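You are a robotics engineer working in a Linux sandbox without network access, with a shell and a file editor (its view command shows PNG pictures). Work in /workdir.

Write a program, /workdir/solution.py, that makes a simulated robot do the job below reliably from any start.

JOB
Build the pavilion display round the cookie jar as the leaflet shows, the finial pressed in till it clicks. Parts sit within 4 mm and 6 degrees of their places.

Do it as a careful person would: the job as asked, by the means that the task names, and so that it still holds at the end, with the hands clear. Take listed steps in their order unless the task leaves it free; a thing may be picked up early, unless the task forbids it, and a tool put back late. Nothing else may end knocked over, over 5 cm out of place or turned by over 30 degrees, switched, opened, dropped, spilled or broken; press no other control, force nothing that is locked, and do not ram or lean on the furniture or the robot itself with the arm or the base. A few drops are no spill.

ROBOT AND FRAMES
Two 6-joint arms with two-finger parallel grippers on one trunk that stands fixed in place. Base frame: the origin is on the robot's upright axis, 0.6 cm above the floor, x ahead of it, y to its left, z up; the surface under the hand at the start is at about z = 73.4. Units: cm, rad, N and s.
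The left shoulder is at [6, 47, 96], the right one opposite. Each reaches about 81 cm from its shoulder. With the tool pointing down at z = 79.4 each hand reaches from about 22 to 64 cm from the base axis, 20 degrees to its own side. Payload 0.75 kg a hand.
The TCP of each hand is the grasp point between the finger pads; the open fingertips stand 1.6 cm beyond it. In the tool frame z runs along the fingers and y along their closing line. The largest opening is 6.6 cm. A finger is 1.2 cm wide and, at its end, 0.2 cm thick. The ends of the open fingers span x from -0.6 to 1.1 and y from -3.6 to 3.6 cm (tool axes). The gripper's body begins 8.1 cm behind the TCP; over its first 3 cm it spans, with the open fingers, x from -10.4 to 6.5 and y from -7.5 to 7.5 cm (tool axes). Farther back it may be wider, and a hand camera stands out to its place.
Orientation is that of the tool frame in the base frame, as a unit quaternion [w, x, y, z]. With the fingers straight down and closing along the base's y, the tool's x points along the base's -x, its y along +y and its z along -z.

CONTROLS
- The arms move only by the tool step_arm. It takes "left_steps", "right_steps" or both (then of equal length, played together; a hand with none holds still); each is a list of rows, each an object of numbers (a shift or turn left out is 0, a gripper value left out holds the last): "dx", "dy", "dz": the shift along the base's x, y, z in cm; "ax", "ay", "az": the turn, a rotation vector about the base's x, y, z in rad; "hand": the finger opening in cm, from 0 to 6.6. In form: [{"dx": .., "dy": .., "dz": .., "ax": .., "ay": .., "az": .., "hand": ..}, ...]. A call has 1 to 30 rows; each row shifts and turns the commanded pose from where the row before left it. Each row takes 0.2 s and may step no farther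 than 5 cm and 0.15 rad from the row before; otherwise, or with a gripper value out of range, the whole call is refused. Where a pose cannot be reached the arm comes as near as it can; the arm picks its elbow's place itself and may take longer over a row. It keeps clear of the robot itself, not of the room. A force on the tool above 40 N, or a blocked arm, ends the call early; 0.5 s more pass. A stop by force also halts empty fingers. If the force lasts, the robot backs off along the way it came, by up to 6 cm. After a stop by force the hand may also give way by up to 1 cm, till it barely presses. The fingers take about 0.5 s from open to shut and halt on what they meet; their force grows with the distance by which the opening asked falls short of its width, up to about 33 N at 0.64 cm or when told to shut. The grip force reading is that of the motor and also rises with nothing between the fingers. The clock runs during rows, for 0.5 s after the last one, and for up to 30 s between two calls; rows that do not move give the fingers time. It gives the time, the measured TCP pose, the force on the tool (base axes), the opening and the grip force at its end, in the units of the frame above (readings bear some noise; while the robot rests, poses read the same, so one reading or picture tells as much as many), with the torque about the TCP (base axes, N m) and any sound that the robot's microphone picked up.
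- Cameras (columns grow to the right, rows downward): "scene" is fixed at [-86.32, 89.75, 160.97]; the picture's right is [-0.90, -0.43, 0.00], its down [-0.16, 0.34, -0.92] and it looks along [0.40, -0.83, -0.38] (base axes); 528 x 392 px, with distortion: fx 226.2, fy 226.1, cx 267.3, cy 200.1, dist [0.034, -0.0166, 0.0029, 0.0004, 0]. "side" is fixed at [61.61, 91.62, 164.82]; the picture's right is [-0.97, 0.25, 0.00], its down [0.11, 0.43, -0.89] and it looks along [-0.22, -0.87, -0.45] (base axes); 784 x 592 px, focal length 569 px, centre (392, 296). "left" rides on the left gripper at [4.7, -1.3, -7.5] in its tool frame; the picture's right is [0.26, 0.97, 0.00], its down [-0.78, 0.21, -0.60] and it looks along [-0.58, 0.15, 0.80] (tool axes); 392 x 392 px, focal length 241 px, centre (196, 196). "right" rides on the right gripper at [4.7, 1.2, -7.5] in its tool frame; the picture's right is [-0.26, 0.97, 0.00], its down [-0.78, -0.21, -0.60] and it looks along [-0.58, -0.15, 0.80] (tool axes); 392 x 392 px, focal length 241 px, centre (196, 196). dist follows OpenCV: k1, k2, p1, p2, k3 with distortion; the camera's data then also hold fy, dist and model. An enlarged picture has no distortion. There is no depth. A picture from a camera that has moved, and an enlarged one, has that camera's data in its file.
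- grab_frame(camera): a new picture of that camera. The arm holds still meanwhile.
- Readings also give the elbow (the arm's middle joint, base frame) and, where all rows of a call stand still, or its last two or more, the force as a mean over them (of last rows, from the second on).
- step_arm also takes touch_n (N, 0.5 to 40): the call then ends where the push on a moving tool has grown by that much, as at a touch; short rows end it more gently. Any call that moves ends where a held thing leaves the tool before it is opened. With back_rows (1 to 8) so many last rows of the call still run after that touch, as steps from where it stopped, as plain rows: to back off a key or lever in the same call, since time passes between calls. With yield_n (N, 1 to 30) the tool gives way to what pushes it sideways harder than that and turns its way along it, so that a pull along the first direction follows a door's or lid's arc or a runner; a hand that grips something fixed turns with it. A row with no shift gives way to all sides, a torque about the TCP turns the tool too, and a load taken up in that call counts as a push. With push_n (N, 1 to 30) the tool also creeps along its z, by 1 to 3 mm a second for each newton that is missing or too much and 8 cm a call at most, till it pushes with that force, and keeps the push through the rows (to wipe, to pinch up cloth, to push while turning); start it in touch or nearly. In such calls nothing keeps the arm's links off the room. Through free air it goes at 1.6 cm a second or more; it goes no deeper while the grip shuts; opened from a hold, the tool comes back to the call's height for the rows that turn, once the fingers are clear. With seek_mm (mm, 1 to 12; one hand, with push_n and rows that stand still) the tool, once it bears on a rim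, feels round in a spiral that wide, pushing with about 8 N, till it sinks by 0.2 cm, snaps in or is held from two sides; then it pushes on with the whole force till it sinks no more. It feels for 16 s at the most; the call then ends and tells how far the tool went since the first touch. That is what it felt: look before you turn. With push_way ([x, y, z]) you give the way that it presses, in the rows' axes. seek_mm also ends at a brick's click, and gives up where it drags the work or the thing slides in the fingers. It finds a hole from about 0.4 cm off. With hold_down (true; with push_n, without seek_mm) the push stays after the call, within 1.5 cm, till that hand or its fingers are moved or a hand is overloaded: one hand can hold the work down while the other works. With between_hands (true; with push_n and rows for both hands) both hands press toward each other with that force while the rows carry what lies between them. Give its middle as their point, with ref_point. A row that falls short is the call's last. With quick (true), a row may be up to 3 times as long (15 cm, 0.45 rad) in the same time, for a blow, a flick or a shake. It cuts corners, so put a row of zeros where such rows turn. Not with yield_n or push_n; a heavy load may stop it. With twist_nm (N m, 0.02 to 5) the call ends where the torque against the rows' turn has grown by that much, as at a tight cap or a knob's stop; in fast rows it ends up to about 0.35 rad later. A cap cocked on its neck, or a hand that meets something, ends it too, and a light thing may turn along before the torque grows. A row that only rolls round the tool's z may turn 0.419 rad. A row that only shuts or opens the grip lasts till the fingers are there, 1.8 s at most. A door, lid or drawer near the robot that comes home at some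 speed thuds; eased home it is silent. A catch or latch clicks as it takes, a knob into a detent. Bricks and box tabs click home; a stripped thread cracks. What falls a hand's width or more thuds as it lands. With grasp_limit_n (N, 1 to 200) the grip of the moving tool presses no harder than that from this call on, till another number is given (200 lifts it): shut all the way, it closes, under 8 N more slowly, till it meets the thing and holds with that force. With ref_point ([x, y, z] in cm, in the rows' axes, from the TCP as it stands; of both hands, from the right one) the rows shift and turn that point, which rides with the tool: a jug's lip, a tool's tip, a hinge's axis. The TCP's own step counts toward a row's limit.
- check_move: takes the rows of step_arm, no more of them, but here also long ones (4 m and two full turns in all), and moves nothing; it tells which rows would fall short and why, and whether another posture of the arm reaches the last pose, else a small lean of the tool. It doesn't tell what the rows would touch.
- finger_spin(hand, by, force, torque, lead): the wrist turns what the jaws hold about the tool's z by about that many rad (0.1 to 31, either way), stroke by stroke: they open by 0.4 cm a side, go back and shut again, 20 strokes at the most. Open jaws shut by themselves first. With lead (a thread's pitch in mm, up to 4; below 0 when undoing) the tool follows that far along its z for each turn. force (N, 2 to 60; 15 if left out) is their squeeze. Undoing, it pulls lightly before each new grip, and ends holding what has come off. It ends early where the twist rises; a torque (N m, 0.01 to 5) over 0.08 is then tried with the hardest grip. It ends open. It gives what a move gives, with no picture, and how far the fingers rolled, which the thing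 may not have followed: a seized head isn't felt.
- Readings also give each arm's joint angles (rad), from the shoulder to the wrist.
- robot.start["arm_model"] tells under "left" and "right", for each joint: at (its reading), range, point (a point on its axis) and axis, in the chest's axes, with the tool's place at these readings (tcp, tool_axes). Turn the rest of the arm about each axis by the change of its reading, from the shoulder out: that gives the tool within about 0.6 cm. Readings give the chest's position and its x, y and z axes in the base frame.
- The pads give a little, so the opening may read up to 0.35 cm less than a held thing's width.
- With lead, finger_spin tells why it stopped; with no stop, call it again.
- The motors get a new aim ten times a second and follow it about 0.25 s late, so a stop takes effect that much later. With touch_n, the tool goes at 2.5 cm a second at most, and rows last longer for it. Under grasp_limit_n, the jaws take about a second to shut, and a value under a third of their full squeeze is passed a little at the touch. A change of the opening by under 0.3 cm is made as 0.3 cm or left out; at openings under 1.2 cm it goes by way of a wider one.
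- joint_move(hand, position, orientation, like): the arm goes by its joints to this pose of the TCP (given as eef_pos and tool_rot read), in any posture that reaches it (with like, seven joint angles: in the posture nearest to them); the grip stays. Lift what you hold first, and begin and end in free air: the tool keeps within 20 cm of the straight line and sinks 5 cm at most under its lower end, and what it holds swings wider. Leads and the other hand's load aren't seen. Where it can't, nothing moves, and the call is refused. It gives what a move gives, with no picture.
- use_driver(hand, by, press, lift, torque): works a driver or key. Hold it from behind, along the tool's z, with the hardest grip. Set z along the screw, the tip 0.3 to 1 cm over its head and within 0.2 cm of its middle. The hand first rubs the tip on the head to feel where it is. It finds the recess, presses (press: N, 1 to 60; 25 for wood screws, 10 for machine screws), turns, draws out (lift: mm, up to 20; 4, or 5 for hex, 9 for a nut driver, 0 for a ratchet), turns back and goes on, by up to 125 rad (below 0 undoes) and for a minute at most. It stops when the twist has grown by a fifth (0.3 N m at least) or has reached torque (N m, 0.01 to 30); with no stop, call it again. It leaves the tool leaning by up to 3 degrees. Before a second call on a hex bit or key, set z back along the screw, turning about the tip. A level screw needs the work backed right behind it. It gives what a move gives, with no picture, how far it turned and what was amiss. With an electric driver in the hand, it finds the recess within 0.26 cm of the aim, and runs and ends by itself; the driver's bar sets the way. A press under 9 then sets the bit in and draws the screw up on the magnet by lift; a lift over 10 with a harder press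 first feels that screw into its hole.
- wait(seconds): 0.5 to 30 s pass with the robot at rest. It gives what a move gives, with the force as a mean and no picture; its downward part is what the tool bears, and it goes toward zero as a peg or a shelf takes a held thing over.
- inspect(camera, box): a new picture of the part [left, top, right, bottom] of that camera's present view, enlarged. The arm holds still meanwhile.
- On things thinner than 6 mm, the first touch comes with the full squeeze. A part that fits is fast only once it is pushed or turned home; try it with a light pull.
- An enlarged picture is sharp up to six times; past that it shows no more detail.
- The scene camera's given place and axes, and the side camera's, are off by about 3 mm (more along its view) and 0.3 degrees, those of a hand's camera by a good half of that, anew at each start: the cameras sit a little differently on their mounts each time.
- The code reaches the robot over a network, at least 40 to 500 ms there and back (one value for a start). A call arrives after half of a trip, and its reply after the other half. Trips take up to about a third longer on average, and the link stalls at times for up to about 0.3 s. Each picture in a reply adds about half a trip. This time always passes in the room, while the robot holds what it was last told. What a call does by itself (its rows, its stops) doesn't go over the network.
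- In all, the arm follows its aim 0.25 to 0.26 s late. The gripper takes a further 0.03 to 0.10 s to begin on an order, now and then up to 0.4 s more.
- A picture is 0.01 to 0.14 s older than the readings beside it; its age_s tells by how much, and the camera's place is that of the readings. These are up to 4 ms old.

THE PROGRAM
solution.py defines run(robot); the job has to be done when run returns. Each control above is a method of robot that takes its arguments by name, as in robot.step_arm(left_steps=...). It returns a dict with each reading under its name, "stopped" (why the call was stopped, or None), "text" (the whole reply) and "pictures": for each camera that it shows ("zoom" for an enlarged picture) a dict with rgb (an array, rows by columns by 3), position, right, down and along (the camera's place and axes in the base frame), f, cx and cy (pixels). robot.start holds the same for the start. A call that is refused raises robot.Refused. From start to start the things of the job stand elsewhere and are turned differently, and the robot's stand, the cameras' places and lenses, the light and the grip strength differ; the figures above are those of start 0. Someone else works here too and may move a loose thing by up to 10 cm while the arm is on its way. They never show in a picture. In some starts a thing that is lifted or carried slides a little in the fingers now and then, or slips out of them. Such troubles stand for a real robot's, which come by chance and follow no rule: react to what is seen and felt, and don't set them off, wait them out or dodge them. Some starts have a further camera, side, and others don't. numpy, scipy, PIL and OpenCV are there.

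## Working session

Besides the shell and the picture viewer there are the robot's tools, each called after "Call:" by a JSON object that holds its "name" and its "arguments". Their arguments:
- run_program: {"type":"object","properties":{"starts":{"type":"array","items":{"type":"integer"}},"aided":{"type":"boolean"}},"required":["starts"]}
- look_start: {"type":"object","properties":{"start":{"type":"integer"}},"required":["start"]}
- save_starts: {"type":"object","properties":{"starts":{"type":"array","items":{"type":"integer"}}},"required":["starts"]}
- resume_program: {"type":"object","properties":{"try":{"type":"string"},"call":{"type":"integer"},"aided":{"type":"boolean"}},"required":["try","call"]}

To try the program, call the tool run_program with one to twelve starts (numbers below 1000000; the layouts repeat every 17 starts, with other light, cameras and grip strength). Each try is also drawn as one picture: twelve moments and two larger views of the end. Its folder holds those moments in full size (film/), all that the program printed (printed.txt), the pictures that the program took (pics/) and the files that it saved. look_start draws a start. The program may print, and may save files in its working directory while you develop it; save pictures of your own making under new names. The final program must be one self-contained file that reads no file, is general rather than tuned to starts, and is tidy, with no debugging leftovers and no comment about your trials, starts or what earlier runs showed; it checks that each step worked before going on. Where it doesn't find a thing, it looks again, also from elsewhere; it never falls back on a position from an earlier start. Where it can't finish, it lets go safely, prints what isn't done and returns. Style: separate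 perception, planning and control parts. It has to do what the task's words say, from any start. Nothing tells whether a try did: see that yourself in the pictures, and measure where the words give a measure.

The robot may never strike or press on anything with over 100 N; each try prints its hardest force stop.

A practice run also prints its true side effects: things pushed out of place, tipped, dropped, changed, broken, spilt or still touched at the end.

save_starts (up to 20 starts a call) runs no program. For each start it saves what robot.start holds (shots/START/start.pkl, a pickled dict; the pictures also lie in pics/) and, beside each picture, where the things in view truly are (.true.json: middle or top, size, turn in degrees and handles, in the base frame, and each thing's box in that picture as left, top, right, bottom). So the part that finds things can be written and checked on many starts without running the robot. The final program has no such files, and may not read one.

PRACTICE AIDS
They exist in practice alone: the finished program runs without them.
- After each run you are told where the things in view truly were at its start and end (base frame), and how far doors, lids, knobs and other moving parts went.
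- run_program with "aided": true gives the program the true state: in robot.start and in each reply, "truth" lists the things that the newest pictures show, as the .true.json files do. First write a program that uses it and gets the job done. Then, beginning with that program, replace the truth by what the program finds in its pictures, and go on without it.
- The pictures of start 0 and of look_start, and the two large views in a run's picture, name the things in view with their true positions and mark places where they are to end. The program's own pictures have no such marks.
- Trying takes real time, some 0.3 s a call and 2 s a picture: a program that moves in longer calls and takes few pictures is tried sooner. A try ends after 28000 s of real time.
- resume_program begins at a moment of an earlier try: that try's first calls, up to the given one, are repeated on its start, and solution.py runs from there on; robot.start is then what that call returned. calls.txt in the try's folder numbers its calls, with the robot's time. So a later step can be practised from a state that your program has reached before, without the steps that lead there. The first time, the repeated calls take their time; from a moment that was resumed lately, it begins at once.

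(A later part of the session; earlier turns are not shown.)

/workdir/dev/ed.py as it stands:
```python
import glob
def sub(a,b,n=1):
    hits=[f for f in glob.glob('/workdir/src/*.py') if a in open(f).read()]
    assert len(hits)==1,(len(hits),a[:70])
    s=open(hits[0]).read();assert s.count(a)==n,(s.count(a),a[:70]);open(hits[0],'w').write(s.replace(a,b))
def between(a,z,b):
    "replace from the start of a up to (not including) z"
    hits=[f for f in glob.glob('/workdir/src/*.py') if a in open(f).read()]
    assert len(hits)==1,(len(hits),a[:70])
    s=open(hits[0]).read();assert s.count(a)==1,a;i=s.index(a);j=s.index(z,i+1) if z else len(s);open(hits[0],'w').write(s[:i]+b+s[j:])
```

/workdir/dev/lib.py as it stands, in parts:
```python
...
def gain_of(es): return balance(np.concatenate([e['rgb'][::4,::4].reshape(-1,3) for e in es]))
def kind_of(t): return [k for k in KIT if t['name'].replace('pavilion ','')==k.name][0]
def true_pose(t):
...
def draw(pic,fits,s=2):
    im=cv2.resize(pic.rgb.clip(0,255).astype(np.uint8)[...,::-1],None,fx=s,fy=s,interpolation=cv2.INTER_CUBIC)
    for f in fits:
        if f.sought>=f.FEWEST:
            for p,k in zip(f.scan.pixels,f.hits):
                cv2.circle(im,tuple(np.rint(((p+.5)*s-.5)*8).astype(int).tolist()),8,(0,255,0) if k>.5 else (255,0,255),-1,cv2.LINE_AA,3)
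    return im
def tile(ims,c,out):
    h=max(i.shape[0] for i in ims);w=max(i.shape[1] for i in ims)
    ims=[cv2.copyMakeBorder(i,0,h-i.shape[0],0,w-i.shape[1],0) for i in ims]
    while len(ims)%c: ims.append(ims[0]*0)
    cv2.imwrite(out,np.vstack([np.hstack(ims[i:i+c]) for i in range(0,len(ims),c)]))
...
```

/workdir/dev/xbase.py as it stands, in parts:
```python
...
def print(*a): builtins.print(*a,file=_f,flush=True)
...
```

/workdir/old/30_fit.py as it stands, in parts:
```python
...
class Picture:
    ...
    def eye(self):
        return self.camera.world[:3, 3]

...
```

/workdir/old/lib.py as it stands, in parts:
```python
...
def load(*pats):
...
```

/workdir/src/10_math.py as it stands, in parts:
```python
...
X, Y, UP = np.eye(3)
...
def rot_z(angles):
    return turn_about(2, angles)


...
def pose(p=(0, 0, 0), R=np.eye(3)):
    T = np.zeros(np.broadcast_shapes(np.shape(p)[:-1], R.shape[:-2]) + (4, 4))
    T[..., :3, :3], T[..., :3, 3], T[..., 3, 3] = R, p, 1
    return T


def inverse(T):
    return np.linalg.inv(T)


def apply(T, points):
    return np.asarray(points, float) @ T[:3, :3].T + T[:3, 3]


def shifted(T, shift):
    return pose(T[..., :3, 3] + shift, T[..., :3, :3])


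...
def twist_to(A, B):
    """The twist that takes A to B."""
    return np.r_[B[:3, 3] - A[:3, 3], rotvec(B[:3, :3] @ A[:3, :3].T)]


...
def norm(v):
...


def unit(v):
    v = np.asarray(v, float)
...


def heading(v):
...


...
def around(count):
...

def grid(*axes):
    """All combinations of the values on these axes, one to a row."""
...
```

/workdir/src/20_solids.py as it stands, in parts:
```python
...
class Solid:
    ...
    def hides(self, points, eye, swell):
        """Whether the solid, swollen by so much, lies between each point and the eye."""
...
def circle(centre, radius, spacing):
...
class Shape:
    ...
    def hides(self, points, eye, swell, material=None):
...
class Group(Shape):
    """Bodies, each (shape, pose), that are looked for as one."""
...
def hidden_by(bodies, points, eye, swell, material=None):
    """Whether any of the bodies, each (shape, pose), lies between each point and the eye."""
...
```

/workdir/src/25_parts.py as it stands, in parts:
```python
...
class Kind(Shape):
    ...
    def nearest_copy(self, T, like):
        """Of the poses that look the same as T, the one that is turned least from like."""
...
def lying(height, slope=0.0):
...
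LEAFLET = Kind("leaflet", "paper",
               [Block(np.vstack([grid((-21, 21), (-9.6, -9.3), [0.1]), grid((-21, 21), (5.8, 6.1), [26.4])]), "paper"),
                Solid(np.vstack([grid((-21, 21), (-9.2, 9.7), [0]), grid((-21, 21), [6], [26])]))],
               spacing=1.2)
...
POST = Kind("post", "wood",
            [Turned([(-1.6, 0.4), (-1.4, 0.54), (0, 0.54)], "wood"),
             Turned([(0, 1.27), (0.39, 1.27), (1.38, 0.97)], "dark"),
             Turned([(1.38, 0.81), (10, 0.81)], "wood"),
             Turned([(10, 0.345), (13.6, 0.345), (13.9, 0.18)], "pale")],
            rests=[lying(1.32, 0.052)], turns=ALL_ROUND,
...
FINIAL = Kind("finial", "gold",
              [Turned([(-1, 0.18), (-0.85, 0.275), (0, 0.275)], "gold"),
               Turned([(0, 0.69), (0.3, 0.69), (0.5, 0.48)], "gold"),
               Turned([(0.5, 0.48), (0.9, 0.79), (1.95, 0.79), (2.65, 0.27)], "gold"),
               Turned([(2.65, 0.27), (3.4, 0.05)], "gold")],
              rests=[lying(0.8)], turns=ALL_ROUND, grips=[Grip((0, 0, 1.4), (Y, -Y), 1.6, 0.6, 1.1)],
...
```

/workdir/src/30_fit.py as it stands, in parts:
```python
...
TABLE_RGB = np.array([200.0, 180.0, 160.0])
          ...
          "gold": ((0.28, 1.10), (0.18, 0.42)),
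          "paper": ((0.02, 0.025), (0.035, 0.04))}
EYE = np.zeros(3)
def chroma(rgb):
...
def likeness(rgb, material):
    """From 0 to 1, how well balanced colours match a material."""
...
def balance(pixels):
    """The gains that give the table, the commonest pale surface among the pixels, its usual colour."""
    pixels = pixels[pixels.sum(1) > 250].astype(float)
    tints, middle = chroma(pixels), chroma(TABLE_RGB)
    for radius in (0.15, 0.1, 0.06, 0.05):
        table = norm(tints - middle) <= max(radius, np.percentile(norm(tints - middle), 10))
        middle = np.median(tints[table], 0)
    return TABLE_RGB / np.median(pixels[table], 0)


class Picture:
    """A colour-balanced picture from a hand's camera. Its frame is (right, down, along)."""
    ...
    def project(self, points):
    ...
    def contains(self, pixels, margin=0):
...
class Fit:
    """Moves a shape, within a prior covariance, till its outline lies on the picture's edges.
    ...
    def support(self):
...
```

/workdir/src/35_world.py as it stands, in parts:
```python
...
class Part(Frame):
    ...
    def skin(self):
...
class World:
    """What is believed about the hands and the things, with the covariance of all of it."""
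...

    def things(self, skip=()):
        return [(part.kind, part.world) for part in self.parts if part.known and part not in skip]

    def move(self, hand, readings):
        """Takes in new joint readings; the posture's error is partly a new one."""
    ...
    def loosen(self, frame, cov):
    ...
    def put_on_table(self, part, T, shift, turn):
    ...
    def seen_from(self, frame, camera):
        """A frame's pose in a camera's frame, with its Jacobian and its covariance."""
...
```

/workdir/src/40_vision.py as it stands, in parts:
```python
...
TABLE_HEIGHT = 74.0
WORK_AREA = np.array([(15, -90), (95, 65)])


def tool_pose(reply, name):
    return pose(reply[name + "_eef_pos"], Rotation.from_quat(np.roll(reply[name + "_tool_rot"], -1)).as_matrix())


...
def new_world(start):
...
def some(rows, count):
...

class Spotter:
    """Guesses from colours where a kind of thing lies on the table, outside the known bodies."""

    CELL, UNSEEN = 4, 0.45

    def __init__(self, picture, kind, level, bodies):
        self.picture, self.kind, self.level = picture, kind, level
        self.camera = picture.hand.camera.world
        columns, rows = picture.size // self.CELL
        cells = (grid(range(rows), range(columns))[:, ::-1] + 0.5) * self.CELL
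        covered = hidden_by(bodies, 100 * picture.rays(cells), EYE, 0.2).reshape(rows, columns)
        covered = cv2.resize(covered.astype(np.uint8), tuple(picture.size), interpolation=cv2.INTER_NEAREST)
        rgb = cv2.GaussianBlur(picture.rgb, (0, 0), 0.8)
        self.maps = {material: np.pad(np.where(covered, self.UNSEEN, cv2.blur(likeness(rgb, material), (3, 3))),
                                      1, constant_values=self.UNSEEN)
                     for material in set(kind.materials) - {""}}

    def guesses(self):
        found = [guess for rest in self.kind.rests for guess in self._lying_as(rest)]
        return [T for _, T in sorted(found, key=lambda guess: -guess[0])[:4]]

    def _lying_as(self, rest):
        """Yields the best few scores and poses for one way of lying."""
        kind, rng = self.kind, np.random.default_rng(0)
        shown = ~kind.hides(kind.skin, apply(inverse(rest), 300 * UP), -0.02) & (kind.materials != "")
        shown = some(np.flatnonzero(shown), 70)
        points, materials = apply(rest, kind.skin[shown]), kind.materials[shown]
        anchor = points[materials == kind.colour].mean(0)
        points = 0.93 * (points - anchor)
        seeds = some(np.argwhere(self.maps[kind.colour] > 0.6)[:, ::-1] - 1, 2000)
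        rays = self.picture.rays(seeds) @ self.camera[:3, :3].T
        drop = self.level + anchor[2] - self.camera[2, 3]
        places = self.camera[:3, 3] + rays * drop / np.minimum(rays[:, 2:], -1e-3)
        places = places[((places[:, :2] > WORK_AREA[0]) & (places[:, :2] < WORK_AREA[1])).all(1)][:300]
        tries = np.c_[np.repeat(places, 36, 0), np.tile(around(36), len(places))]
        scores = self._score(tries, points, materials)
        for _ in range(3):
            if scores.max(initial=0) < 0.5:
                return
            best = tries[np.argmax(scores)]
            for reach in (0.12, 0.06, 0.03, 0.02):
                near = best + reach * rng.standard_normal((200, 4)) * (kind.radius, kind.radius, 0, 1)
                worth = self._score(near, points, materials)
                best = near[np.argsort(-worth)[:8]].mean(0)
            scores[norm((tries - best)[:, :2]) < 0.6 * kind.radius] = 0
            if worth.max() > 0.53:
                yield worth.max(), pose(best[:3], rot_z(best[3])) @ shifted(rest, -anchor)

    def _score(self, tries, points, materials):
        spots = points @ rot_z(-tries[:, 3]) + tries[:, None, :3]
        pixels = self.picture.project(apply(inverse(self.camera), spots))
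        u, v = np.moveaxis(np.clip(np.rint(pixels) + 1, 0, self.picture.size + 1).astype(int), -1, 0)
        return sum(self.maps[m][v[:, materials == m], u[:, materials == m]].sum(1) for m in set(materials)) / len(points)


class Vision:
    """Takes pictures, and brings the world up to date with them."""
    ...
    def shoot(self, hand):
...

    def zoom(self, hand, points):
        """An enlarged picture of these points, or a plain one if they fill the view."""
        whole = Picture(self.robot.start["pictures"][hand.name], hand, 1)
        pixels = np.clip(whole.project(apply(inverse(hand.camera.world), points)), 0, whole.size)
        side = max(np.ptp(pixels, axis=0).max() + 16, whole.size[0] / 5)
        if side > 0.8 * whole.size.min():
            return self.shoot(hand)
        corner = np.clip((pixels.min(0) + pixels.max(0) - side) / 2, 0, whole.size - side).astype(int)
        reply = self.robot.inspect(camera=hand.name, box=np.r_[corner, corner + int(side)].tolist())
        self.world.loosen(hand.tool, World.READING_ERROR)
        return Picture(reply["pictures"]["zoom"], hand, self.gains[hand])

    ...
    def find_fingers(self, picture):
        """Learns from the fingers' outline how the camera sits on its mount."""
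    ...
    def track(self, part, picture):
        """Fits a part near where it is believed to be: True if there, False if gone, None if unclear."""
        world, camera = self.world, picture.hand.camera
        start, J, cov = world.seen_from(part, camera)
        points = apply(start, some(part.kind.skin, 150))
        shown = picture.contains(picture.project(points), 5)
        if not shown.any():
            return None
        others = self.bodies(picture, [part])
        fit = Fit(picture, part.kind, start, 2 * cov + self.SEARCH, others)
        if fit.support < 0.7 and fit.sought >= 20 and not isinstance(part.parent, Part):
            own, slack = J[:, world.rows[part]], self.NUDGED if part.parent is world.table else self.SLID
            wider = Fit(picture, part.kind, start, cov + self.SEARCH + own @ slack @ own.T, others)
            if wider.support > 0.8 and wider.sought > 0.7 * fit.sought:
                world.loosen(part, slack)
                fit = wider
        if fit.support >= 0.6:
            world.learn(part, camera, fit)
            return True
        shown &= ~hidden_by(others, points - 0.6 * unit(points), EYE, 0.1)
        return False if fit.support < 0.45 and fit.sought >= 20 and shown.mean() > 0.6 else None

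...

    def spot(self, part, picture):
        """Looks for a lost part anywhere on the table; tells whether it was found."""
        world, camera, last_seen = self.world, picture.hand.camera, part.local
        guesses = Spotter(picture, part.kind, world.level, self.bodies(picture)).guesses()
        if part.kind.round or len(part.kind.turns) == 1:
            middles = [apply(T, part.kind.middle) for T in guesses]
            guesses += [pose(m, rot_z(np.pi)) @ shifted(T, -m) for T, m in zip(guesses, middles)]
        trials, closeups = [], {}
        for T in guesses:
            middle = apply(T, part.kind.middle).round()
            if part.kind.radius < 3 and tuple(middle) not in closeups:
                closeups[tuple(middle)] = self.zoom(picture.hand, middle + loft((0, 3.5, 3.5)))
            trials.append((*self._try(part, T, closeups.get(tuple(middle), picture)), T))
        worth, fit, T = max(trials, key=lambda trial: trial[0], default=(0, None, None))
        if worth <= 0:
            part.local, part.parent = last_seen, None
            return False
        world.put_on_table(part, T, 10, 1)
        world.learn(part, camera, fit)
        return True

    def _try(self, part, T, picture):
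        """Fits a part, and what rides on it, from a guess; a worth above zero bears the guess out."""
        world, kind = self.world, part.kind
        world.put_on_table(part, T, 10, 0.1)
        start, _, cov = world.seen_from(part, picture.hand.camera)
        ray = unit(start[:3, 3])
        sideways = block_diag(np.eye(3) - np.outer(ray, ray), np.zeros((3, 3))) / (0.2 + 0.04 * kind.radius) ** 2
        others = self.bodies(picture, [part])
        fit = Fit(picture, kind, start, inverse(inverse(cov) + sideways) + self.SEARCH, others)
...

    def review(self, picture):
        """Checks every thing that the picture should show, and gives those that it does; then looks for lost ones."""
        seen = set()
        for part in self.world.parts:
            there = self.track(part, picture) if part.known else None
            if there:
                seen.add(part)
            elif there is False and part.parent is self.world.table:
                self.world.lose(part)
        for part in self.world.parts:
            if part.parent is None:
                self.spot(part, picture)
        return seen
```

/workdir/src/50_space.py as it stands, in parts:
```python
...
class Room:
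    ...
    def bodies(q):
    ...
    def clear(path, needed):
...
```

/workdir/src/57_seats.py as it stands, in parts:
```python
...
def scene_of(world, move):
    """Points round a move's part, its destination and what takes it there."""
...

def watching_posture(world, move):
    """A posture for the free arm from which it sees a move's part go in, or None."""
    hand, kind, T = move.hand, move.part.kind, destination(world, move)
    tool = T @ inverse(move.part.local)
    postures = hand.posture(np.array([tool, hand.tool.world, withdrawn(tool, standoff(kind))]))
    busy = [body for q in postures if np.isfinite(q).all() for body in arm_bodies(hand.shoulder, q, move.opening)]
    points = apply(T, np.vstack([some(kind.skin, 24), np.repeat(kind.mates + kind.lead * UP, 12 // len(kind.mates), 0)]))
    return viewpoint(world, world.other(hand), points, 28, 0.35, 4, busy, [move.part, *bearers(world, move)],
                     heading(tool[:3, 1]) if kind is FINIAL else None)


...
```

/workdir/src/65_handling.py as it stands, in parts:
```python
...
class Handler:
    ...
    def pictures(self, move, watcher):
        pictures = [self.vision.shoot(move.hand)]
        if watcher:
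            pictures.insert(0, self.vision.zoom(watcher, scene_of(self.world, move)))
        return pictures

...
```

View /workdir/pics/m.png

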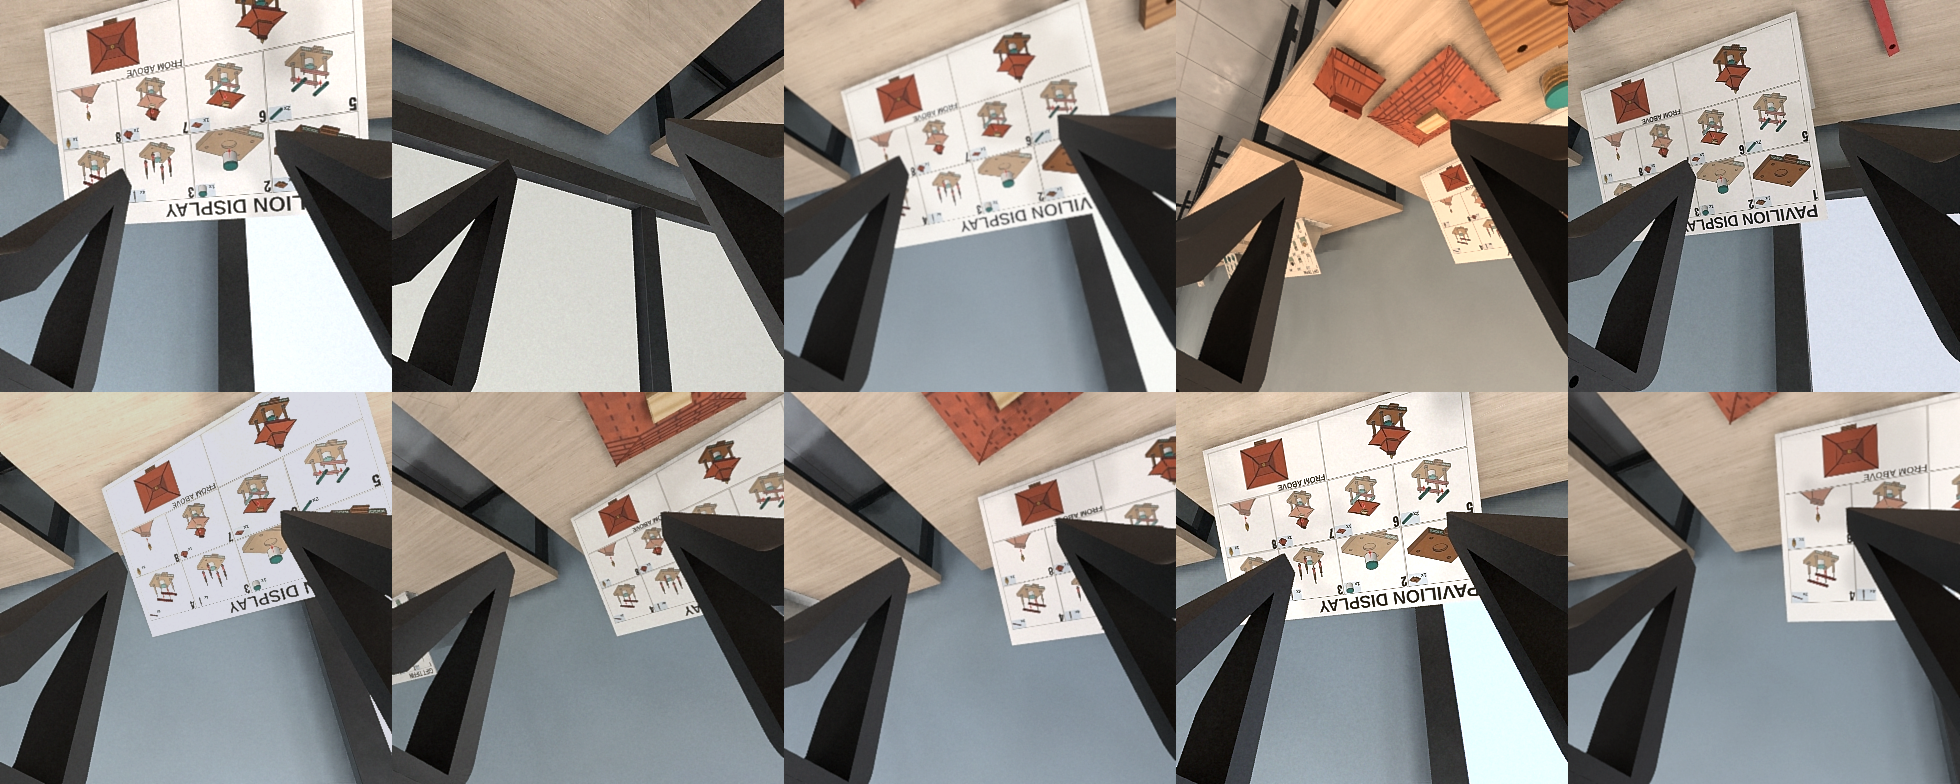

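View /workdir/pics/m2.png

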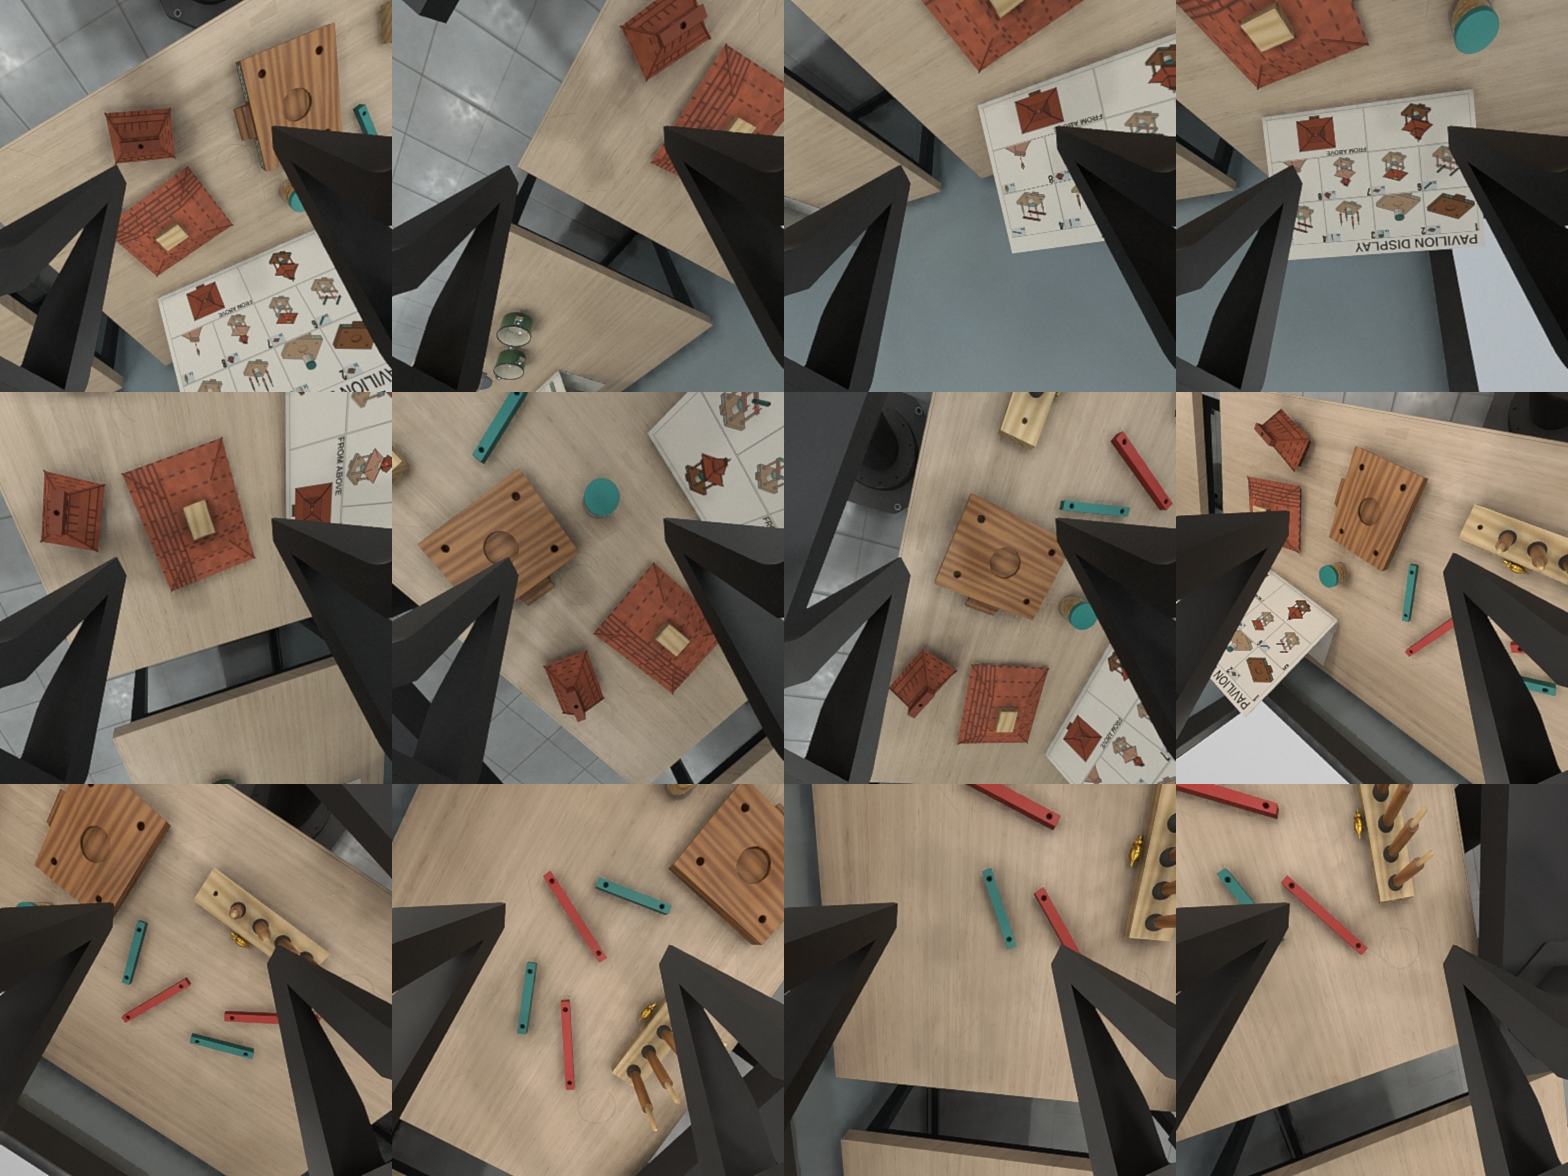

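```bash
cd /workdir/dev && python - <<'EOF'
from ed import *
sub('''    tints, middle = chroma(pixels), chroma(TABLE_RGB)
    for radius in (0.15, 0.1, 0.06, 0.05):''','''    tints, middle = chroma(pixels), 1.3 * chroma(TABLE_RGB)
    for radius in (0.1, 0.07, 0.05, 0.05):''')
sub('"paper": ((0.02, 0.025), (0.035, 0.04))','"paper": ((0.0, -0.01), (0.04, 0.05))')
sub('''    def things(self, skip=()):''','''    def shape_of(self, part):
        """The shape of a part with all that rides on it."""
        riders = [(rider.kind, rider.local) for rider in self.riders(part)]
        return Group([(part.kind, pose())] + riders) if riders else part.kind

    def things(self, skip=()):''')
between('WORK_AREA =','def tool_pose','\n\n')
between('class Spotter:','    def _score(','''class Spotter:
    """Guesses from colours where a thing lies on the table, outside the known bodies."""

    CELL, UNSEEN, FARTHEST = 4, 0.45, 62

    def __init__(self, picture, kind, shape, level, bodies):
        self.picture, self.kind, self.shape, self.level = picture, kind, shape, level
        self.camera = picture.hand.camera.world
        columns, rows = picture.size // self.CELL
        cells = (grid(range(rows), range(columns))[:, ::-1] + 0.5) * self.CELL
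        covered = hidden_by(bodies, 200 * picture.rays(cells), EYE, 0.1).reshape(rows, columns)
        covered = cv2.resize(covered.astype(np.uint8), tuple(picture.size), interpolation=cv2.INTER_NEAREST)
        rgb = cv2.GaussianBlur(picture.rgb, (0, 0), 0.8)
        self.maps = {material: np.pad(np.where(covered, self.UNSEEN, cv2.blur(likeness(rgb, material), (3, 3))),
                                      1, constant_values=self.UNSEEN)
                     for material in set(shape.materials) - {""}}

    def guesses(self):
        """Lists of poses, each list about one spot, the likeliest first."""
        spots = []
        for _, T in sorted((guess for rest in self.kind.rests for guess in self._lying_as(rest)), key=lambda g: -g[0]):
            middle = apply(T, self.shape.middle)
            if not any(norm(middle - spot) < 0.5 * self.shape.radius for spot, _ in spots):
                spots.append((middle, []))
            poses = min(spots, key=lambda spot: norm(middle - spot[0]))[1]
            poses += [T, pose(middle, rot_z(np.pi)) @ shifted(T, -middle)]
        return [poses for _, poses in spots[:3]]

    def _lying_as(self, rest):
        """Yields the best few scores and poses for one way of lying."""
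        shape, rng = self.shape, np.random.default_rng(0)
        shown = ~shape.hides(shape.skin, apply(inverse(rest), 300 * UP), -0.02) & (shape.materials != "")
        shown = some(np.flatnonzero(shown), 80)
        points, materials = apply(rest, shape.skin[shown]), shape.materials[shown]
        anchor = points[materials == self.kind.colour].mean(0)
        points = 0.95 * (points - anchor)
        seeds = some(np.argwhere(self.maps[self.kind.colour] > 0.6)[:, ::-1] - 1, 2000)
        rays = self.picture.rays(seeds) @ self.camera[:3, :3].T
        rays *= (self.level + anchor[2] - self.camera[2, 3]) / np.minimum(rays[:, 2:], -1e-3)
        places = self.camera[:3, 3] + rays[norm(rays) < self.FARTHEST + shape.radius / 2][:300]
        tries = np.c_[np.repeat(places, 36, 0), np.tile(around(36), len(places))]
        scores = self._score(tries, points, materials)
        for _ in range(3):
            if scores.max(initial=0) < 0.5:
                return
            best = tries[np.argmax(scores)]
            for reach in (0.12, 0.06, 0.03, 0.02):
                near = best + reach * rng.standard_normal((200, 4)) * (shape.radius, shape.radius, 0, 1)
                worth = self._score(near, points, materials)
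                best = near[np.argsort(-worth)[:8]].mean(0)
            scores[norm((tries - best)[:, :2]) < 0.6 * shape.radius] = 0
            if worth.max() > 0.53:
                yield worth.max(), pose(best[:3], rot_z(best[3])) @ shifted(rest, -anchor)

''')
between('    def spot(self','    def review(','''    def spot(self, part, picture):
        """Looks for a lost part anywhere on the table, and then closely; tells whether it was found."""
        world, shape, last_seen = self.world, self.world.shape_of(part), part.local
        for guesses in Spotter(picture, part.kind, shape, world.level, self.bodies(picture)).guesses():
            if shape.radius > 3 and not any(self._try(part, T, picture, 0.55) for T in guesses):
                continue
            closeup = self.zoom(picture.hand, apply(guesses[0], shape.corners), 2)
            fits = [(fit, T) for T in guesses if (fit := self._try(part, T, closeup, 0.72))]
            if fits:
                fit, T = max(fits, key=lambda pair: pair[0].found - 0.7 * pair[0].sought)
                world.put_on_table(part, T, 10, 1)
                world.learn(part, picture.hand.camera, fit)
                return True
        part.local, part.parent = last_seen, None
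        return False

    def _try(self, part, T, picture, support):
        """A fit from a guess, if enough of the part shows and has this support; else None."""
        world, shape = self.world, self.world.shape_of(part)
        world.put_on_table(part, T, 10, 0.1)
        start, _, cov = world.seen_from(part, picture.hand.camera)
        ray = unit(start[:3, 3])
        sideways = block_diag(np.eye(3) - np.outer(ray, ray), np.zeros((3, 3))) / (0.2 + 0.04 * shape.radius) ** 2
        others = self.bodies(picture, [part, *world.riders(part)])
        fit = Fit(picture, shape, start, inverse(inverse(cov) + sideways) + self.SEARCH, others)
        enough = 0.4 if part.kind is LEAFLET else 0.7
        return fit if fit.support > support and share_shown(picture, shape, fit.pose, others) > enough else None

''')
between('''        points = apply(start, some(part.kind.skin, 150))''','    def watch','''        shape, others = world.shape_of(part), self.bodies(picture, [part, *world.riders(part)])
        shown = share_shown(picture, shape, start, others)
        if not shown:
            return None
        fit = Fit(picture, shape, start, 2 * cov + self.SEARCH, others)
        if fit.support < 0.7 and fit.sought >= 20 and not isinstance(part.parent, Part):
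            own, slack = J[:, world.rows[part]], self.NUDGED if part.parent is world.table else self.SLID
            wider = Fit(picture, shape, start, cov + self.SEARCH + own @ slack @ own.T, others)
            if wider.support > 0.8 and wider.sought > 0.7 * fit.sought:
                world.loosen(part, slack)
                fit = wider
        if fit.support >= 0.6:
            world.learn(part, camera, fit)
            return True
        return False if fit.support < 0.45 and fit.sought >= 20 and shown > 0.6 else None

''')
sub('class Spotter:','''def share_shown(picture, shape, T, others):
    points = apply(T, some(shape.skin, 150))
    points = points[picture.contains(picture.project(points), 5)]
    return (~hidden_by(others, points - 0.6 * unit(points), EYE, 0.05)).sum() / 150


class Spotter:''')
sub('def zoom(self, hand, points):','def zoom(self, hand, points, border):')
sub('''"""An enlarged picture of these points, or''','''"""An enlarged picture of these points and a border round them, or''')
sub('''        side = max(np.ptp(pixels, axis=0).max() + 16, whole.size[0] / 5)
''','''        border *= whole.f / norm(points.mean(0) - hand.camera.world[:3, 3])
        side = max(np.ptp(pixels, axis=0).max() + 2 * border, whole.size[0] / 5)
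''')
sub('scene_of(self.world, move))','scene_of(self.world, move), 1)')
EOF
cat > t7.py <<'EOF'
from lib import *
def errs(world,truth):
    o=[]
    for p in world.parts:
        if p.kind is POST: continue
        if not p.known: o.append(p.kind.name+' LOST');continue
        c=[true_pose(t) for t in truth if kind_of(t) is p.kind]
        if not c: o.append(p.kind.name+' ?');continue
        T=min(c,key=lambda T:norm(T[:3,3]-p.world[:3,3]));T=p.kind.nearest_copy(T,p.world);e=twist_to(T,p.world)
        o.append(f"{p.kind.name[:4]} {norm(e[:2]):.1f}/{np.degrees(norm(e[3:])):.0f}")
    return '; '.join(o)+f' dz {e[2]:.2f}'
if __name__=='__main__':
  ims=[];F=[];V='-v' in sys.argv
  _l=World.learn
  def learn(s,f,c,fit): F.append(fit);_l(s,f,c,fit)
  World.learn=learn
  _t=Vision.track
  def tr(s,p,pic):
      r=_t(s,p,pic)
      if r is False: L.append(f'!{p.kind.name[:6]}')
      elif r and V: L.append(f'{p.kind.name[:6]}={F[-1].support*100:.0f}')
      return r
  Vision.track=tr
  _s=Vision.spot
  def sp(s,p,pic):
      r=_s(s,p,pic)
      if r: L.append(f'{p.kind.name[:6].upper()}{F[-1].support*100:.0f}')
      return r
  Vision.spot=sp
  for f in sys.argv[1].split(','):
    D=pickle.load(open(f'../runs/012_start{f}/log.pkl','rb'));world=new_world(D['start']);L=[];t=time.time()
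    class R:
        start=D['start']
        def grab_frame(s,camera): return {'pictures':{camera:e}}
        def inspect(s,camera,box):
            big=cv2.imdecode(e['big'],1)[...,::-1];k=392/(box[2]-box[0]);L.append('z')
            return {'pictures':{'zoom':dict(rgb=cv2.resize(big[3*box[1]:3*box[3],3*box[0]:3*box[2]],(392,392),interpolation=cv2.INTER_CUBIC if k>3 else cv2.INTER_AREA),f=e['f']*k,cx=(e['cx']-box[0])*k,cy=(e['cy']-box[1])*k)}}
    v=Vision(R(),world);done=set()
    for i,e in enumerate(D['log']):
        F.clear();L.append(f'|{i}')
        for h,q in zip(world.hands,e['q']): world.move(h,q)
        h=world.hands[e['h']=='right'];pic=v.shoot(h)
        if h not in done and v.find_fingers(pic): done.add(h)
        v.review(pic);ims.append(draw(pic,[x for x in F if x.scan.picture.f==pic.f],1.25))
    print(f,f'{time.time()-t:.0f}s',*L)
    print('   ',errs(world,D['start']['truth']+sum([e['truth'] for e in D['log']],[])),*[np.degrees(h.offsets).round(1) for h in world.hands])
  tile(ims[:12],4,'../pics/m.png')
EOF
python t7.py 4,13,7,19,22 > o1.txt & python t7.py 28,29,31,33,17; wait; cat o1.txt
```

```text
28 9s |0 z PLINTH100 z z COOKIE100 z LONG B98 z z |1 z WIDE R99 z STEEP 100 |2 |3 |4 z LEAFLE95 |5 z LONG B100 z SHORT 93 z FINIAL98 |6 z POST H84 |7 |8 |9 |10 |11
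    plin 0.2/0; leaf 0.0/1; wide 0.3/0; stee 0.4/0; post 0.2/0; cook 0.2/0; long 0.3/0; long 0.3/0; shor 0.3/0; short beam LOST; fini 2.0/91 dz -0.29 [-0.4  0.3 -0.2  1.8  0.7  3.5] [-0.3  0.2  0.4  1.  -0.1  0.5]
29 11s |0 z PLINTH87 z WIDE R93 z STEEP 100 z z z FINIAL99 |1 |2 |3 |4 z COOKIE93 |5 z z z SHORT 100 |6 z LONG B100 |7 z SHORT 100 |8 z POST H86 z LONG B100 |9 |10 |11
    plin 0.5/0; leaflet LOST; wide 0.6/0; stee 0.8/0; post 0.5/1; cook 0.6/0; long 0.6/0; long 0.6/0; shor 0.6/0; shor 0.6/1; fini 0.6/1 dz 0.51 [ 1.3 -0.5 -0.3 -2.2  0.2  0.2] [-1.3 -0.7  0.3  4.5 -1.7  2.6]
31 8s |0 z WIDE R100 z STEEP 100 z COOKIE93 z LONG B100 z FINIAL90 |1 |2 |3 |4 |5 z PLINTH100 z SHORT 100 |6 |7 z SHORT 100 |8 z POST H92 |9 z LONG B99 |10 |11
    plin 0.7/0; leaflet LOST; wide 1.0/0; stee 0.9/0; post 0.6/1; cook 0.8/0; long 0.6/1; long 0.7/0; shor 0.7/0; shor 0.8/0; fini 0.7/1 dz 0.53 [ 1.4 -0.5 -0.5 -2.   1.2  3.5] [-1.1 -0.8  0.4  4.9 -2.3  1. ]
33 10s |0 z PLINTH83 z STEEP 100 z |1 |2 |3 z z COOKIE99 |4 z WIDE R100 |5 z SHORT 100 |6 z LONG B100 |7 z FINIAL81 |8 z POST H98 z SHORT 100 |9 z LONG B100 |10 |11
    plin 0.6/0; leaflet LOST; wide 0.7/0; stee 0.7/0; post 0.6/0; cook 0.6/0; long 0.6/0; long 0.6/0; shor 0.6/0; shor 0.7/0; fini 0.6/0 dz 0.32 [ 0.7 -0.2 -0.5 -1.2  2.4  2.1] [-0.9 -0.8  1.   2.6  0.7  1.1]
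17 12s |0 z COOKIE79 z LONG B100 z LONG B82 z z z |1 !long b !long b z FINIAL99 |2 |3 |4 !finial z LONG B92 z z z FINIAL74 |5 !cookie !long b !finial z z z LONG B86 z LONG B90 z z z z z |6 !long b z z z z |7 z z |8 |9 |10 |11
    plinth LOST; leaflet LOST; wide roof LOST; steep roof LOST; post holder LOST; cookie jar LOST; long 3.8/12; long beam LOST; short beam LOST; short beam LOST; finial LOST dz -0.01 [0. 0. 0. 0. 0. 0.] [-0.1 -1.3  1.2  6.7  6.3 -6.6]
4 10s |0 z PLINTH100 z STEEP 100 z FINIAL90 |1 z WIDE R99 |2 |3 |4 LEAFLE98 |5 z z z LONG B100 z LONG B98 z SHORT 95 |6 z POST H72 z z COOKIE99 z |7 !post z SHORT 90 |8 |9 |10 |11
    plin 0.2/0; leaf 0.1/0; wide 0.3/0; stee 0.2/0; post 0.1/180; cook 0.1/0; long 0.2/0; long 0.2/0; shor 0.1/90; shor 0.1/0; fini 0.1/0 dz 0.07 [ 1.6 -0.2 -0.4 -3.6  0.7  0.9] [ 0.2 -0.   0.2 -0.8 -0.4  4.1]
13 9s |0 z PLINTH99 z WIDE R100 z z COOKIE99 z LONG B93 z FINIAL98 |1 z STEEP 100 |2 |3 |4 LEAFLE75 |5 z LONG B99 z z |6 z POST H75 z SHORT 100 |7 !post |8 !post z SHORT 99 |9 !post |10 |11
    plin 0.3/180; leaf 0.7/1; wide 0.5/0; stee 0.2/0; post 0.3/180; cook 0.4/0; long 0.4/90; long 0.4/1; shor 0.4/1; shor 0.4/1; fini 0.4/0 dz -0.03 [ 0.8 -0.2 -0.1 -3.1 -1.3 -0.2] [-0.5 -0.1  0.3 -0.5  0.5 -1.6]
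7 9s |0 z WIDE R99 z STEEP 100 z COOKIE96 z z z |1 |2 |3 |4 |5 z PLINTH99 |6 z SHORT 100 |7 |8 z POST H98 z LONG B100 z SHORT 99 |9 z LONG B98 z FINIAL83 |10 |11
    plin 0.7/0; leaflet LOST; wide 1.0/1; stee 0.7/1; post 0.4/1; cook 0.8/0; long 0.6/1; long 0.6/1; shor 0.9/1; shor 0.9/1; fini 1.3/90 dz -0.25 [-1.4  0.4 -0.3  1.6 -1.2  3.6] [ 0.8  0.1  0.6 -3.8  0.8  1.3]
19 8s |0 z PLINTH87 z STEEP 100 z COOKIE93 z SHORT 99 z FINIAL86 |1 z WIDE R100 |2 |3 |4 LEAFLE100 |5 z LONG B99 |6 z LONG B100 |7 z POST H87 z SHORT 100 |8 |9 |10 |11
    plin 0.9/0; leaf 1.0/0; wide 0.9/1; stee 0.8/1; post 0.8/1; cook 0.8/0; long 0.8/0; long 0.9/0; shor 0.7/1; shor 0.9/1; fini 0.8/1 dz -0.16 [-1.   0.5 -0.3  4.7  2.2  0.2] [-0.9 -0.2  0.6  4.6 -1.   0. ]
22 9s |0 z PLINTH100 z WIDE R99 z COOKIE97 z z z |1 z z |2 z STEEP 100 |3 z LONG B100 |4 z FINIAL98 |5 z z LONG B100 z SHORT 99 |6 z POST H92 z SHORT 100 |7 |8 |9 |10 |11
    plin 0.7/0; leaflet LOST; wide 0.9/0; stee 0.9/0; post 0.4/1; cook 0.8/0; long 0.7/1; long 0.5/0; shor 0.6/0; shor 0.6/1; fini 0.6/0 dz -0.17 [ 0.4  0.3 -0.5  0.6  0.8  1.1] [ 0.7  0.5 -0.2 -0.8 -1.2 -2.3]
```

```bash
cd /workdir/dev && python - <<'EOF'
from ed import *
between('    def spot(self','    def review(','''    def spot(self, part, picture):
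        """Looks for a lost part anywhere on the table, and then closely; tells whether it was found."""
        world, shape, last_seen = self.world, self.world.shape_of(part), part.local
        others = self.bodies(picture)
        for guesses in Spotter(picture, part.kind, shape, world.level, others).guesses():
            if shape.radius < 3 or self._best_fit(part, guesses, picture, others, 0.55):
                closeup = self.zoom(picture.hand, apply(guesses[0], shape.corners), 2)
                fit = self._best_fit(part, guesses, closeup, others, 0.72)
                if fit:
                    world.learn(part, picture.hand.camera, fit)
                    return True
        part.local, part.parent = last_seen, None
        return False

    def _best_fit(self, part, guesses, picture, others, support):
        """Puts a part at the guess that fits best; gives the fit if enough shows and has this support."""
        world, shape, fits = self.world, self.world.shape_of(part), []
        for T in guesses:
            world.put_on_table(part, T, 10, 0.1)
            start, _, cov = world.seen_from(part, picture.hand.camera)
            ray = unit(start[:3, 3])
            sideways = block_diag(np.eye(3) - np.outer(ray, ray), np.zeros((3, 3))) / (0.2 + 0.05 * shape.radius) ** 2
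            fits.append(Fit(picture, shape, start, inverse(inverse(cov) + sideways) + self.SEARCH, others))
        fit, T = max(zip(fits, guesses), key=lambda pair: pair[0].found - 0.6 * pair[0].sought)
        world.put_on_table(part, T, 10, 1)
        enough = {LEAFLET: 0.4, FINIAL: 0.7}.get(part.kind, 0.85)
        return fit if fit.support > support and share_shown(picture, shape, fit.pose, others) > enough else None

''')
EOF
cat > t11.py <<'EOF'
from lib import *
ims=[]
for s,i in [(29,2),(29,3),(31,3),(33,3),(7,3),(4,2),(13,2),(28,2)]:
    D=pickle.load(open(f'../runs/012_start{s}/log.pkl','rb'));world=new_world(D['start']);e=D['log'][i]
    for h,q in zip(world.hands,e['q']): world.move(h,q)
    pic=Picture(e,h,gain_of(D['log'][:i+1]));v=Vision(None,world);o=v.bodies(pic);S=Spotter(pic,LEAFLET,LEAFLET,74,o)
    G=list(S._lying_as(pose()));print(s,[(round(g,2),T[:2,3].round(),np.degrees(heading(T[:3,0])).round()) for g,T in G],[(t['centre'],t['yaw']) for t in e['truth'] if 'leaf' in t['name']])
    im=np.repeat((S.maps['paper'][1:-1,1:-1,None]*255).astype(np.uint8),3,2).copy()
    for g,T in G[:1]:
        for p in pic.project(apply(inverse(h.camera.world)@T,LEAFLET.solids[0].corners)): cv2.circle(im,tuple(p.astype(int).tolist()),3,(0,0,255),-1)
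    ims.append(im)
tile(ims,4,'../pics/m.png')
EOF
python t11.py | sed 's/np.float[0-9]*//g'
```

```text
29 [((0.93), array([ 75., -41.]), (153.0)), ((0.95), array([ 93., -58.]), (156.0)), ((0.82), array([108., -68.]), (147.0))] [([79.1, -43.7, 86.9], -81.0)]
29 [((0.93), array([116., -19.]), (44.0)), ((0.97), array([ 96., -41.]), (153.0)), ((0.87), array([ 79., -55.]), (123.0))] [([79.1, -43.7, 86.9], -81.0)]
31 [((0.92), array([ 98., -25.]), (169.0)), ((0.89), array([110., -40.]), (159.0)), ((0.9), array([ 85., -35.]), (151.0))] []
33 [((1.0), array([100., -39.]), (155.0)), ((0.98), array([ 89., -34.]), (156.0)), ((0.9), array([107., -15.]), (180.0))] [([86.2, -28.8, 87.9], -84.0)]
7 [((0.95), array([107., -15.]), (25.0)), ((0.93), array([ 82., -29.]), (169.0)), ((0.88), array([100., -45.]), (150.0))] [([79.3, -27.8, 87.7], -90.0)]
4 [((0.92), array([ 82., -48.]), (149.0)), ((0.83), array([ 67., -61.]), (108.0)), ((0.84), array([ 91., -68.]), (137.0))] [([74.0, -55.8, 86.9], -94.0)]
13 [((0.97), array([ 99., -44.]), (17.0)), ((0.94), array([ 81., -50.]), (21.0)), ((0.81), array([ 69., -34.]), (51.0))] [([70.5, -49.4, 87.9], -91.0)]
28 [((0.91), array([118., -39.]), (13.0)), ((0.96), array([ 90., -62.]), (137.0)), ((0.8), array([ 72., -62.]), (116.0))] [([76.4, -62.8, 87.6], -87.0)]
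```

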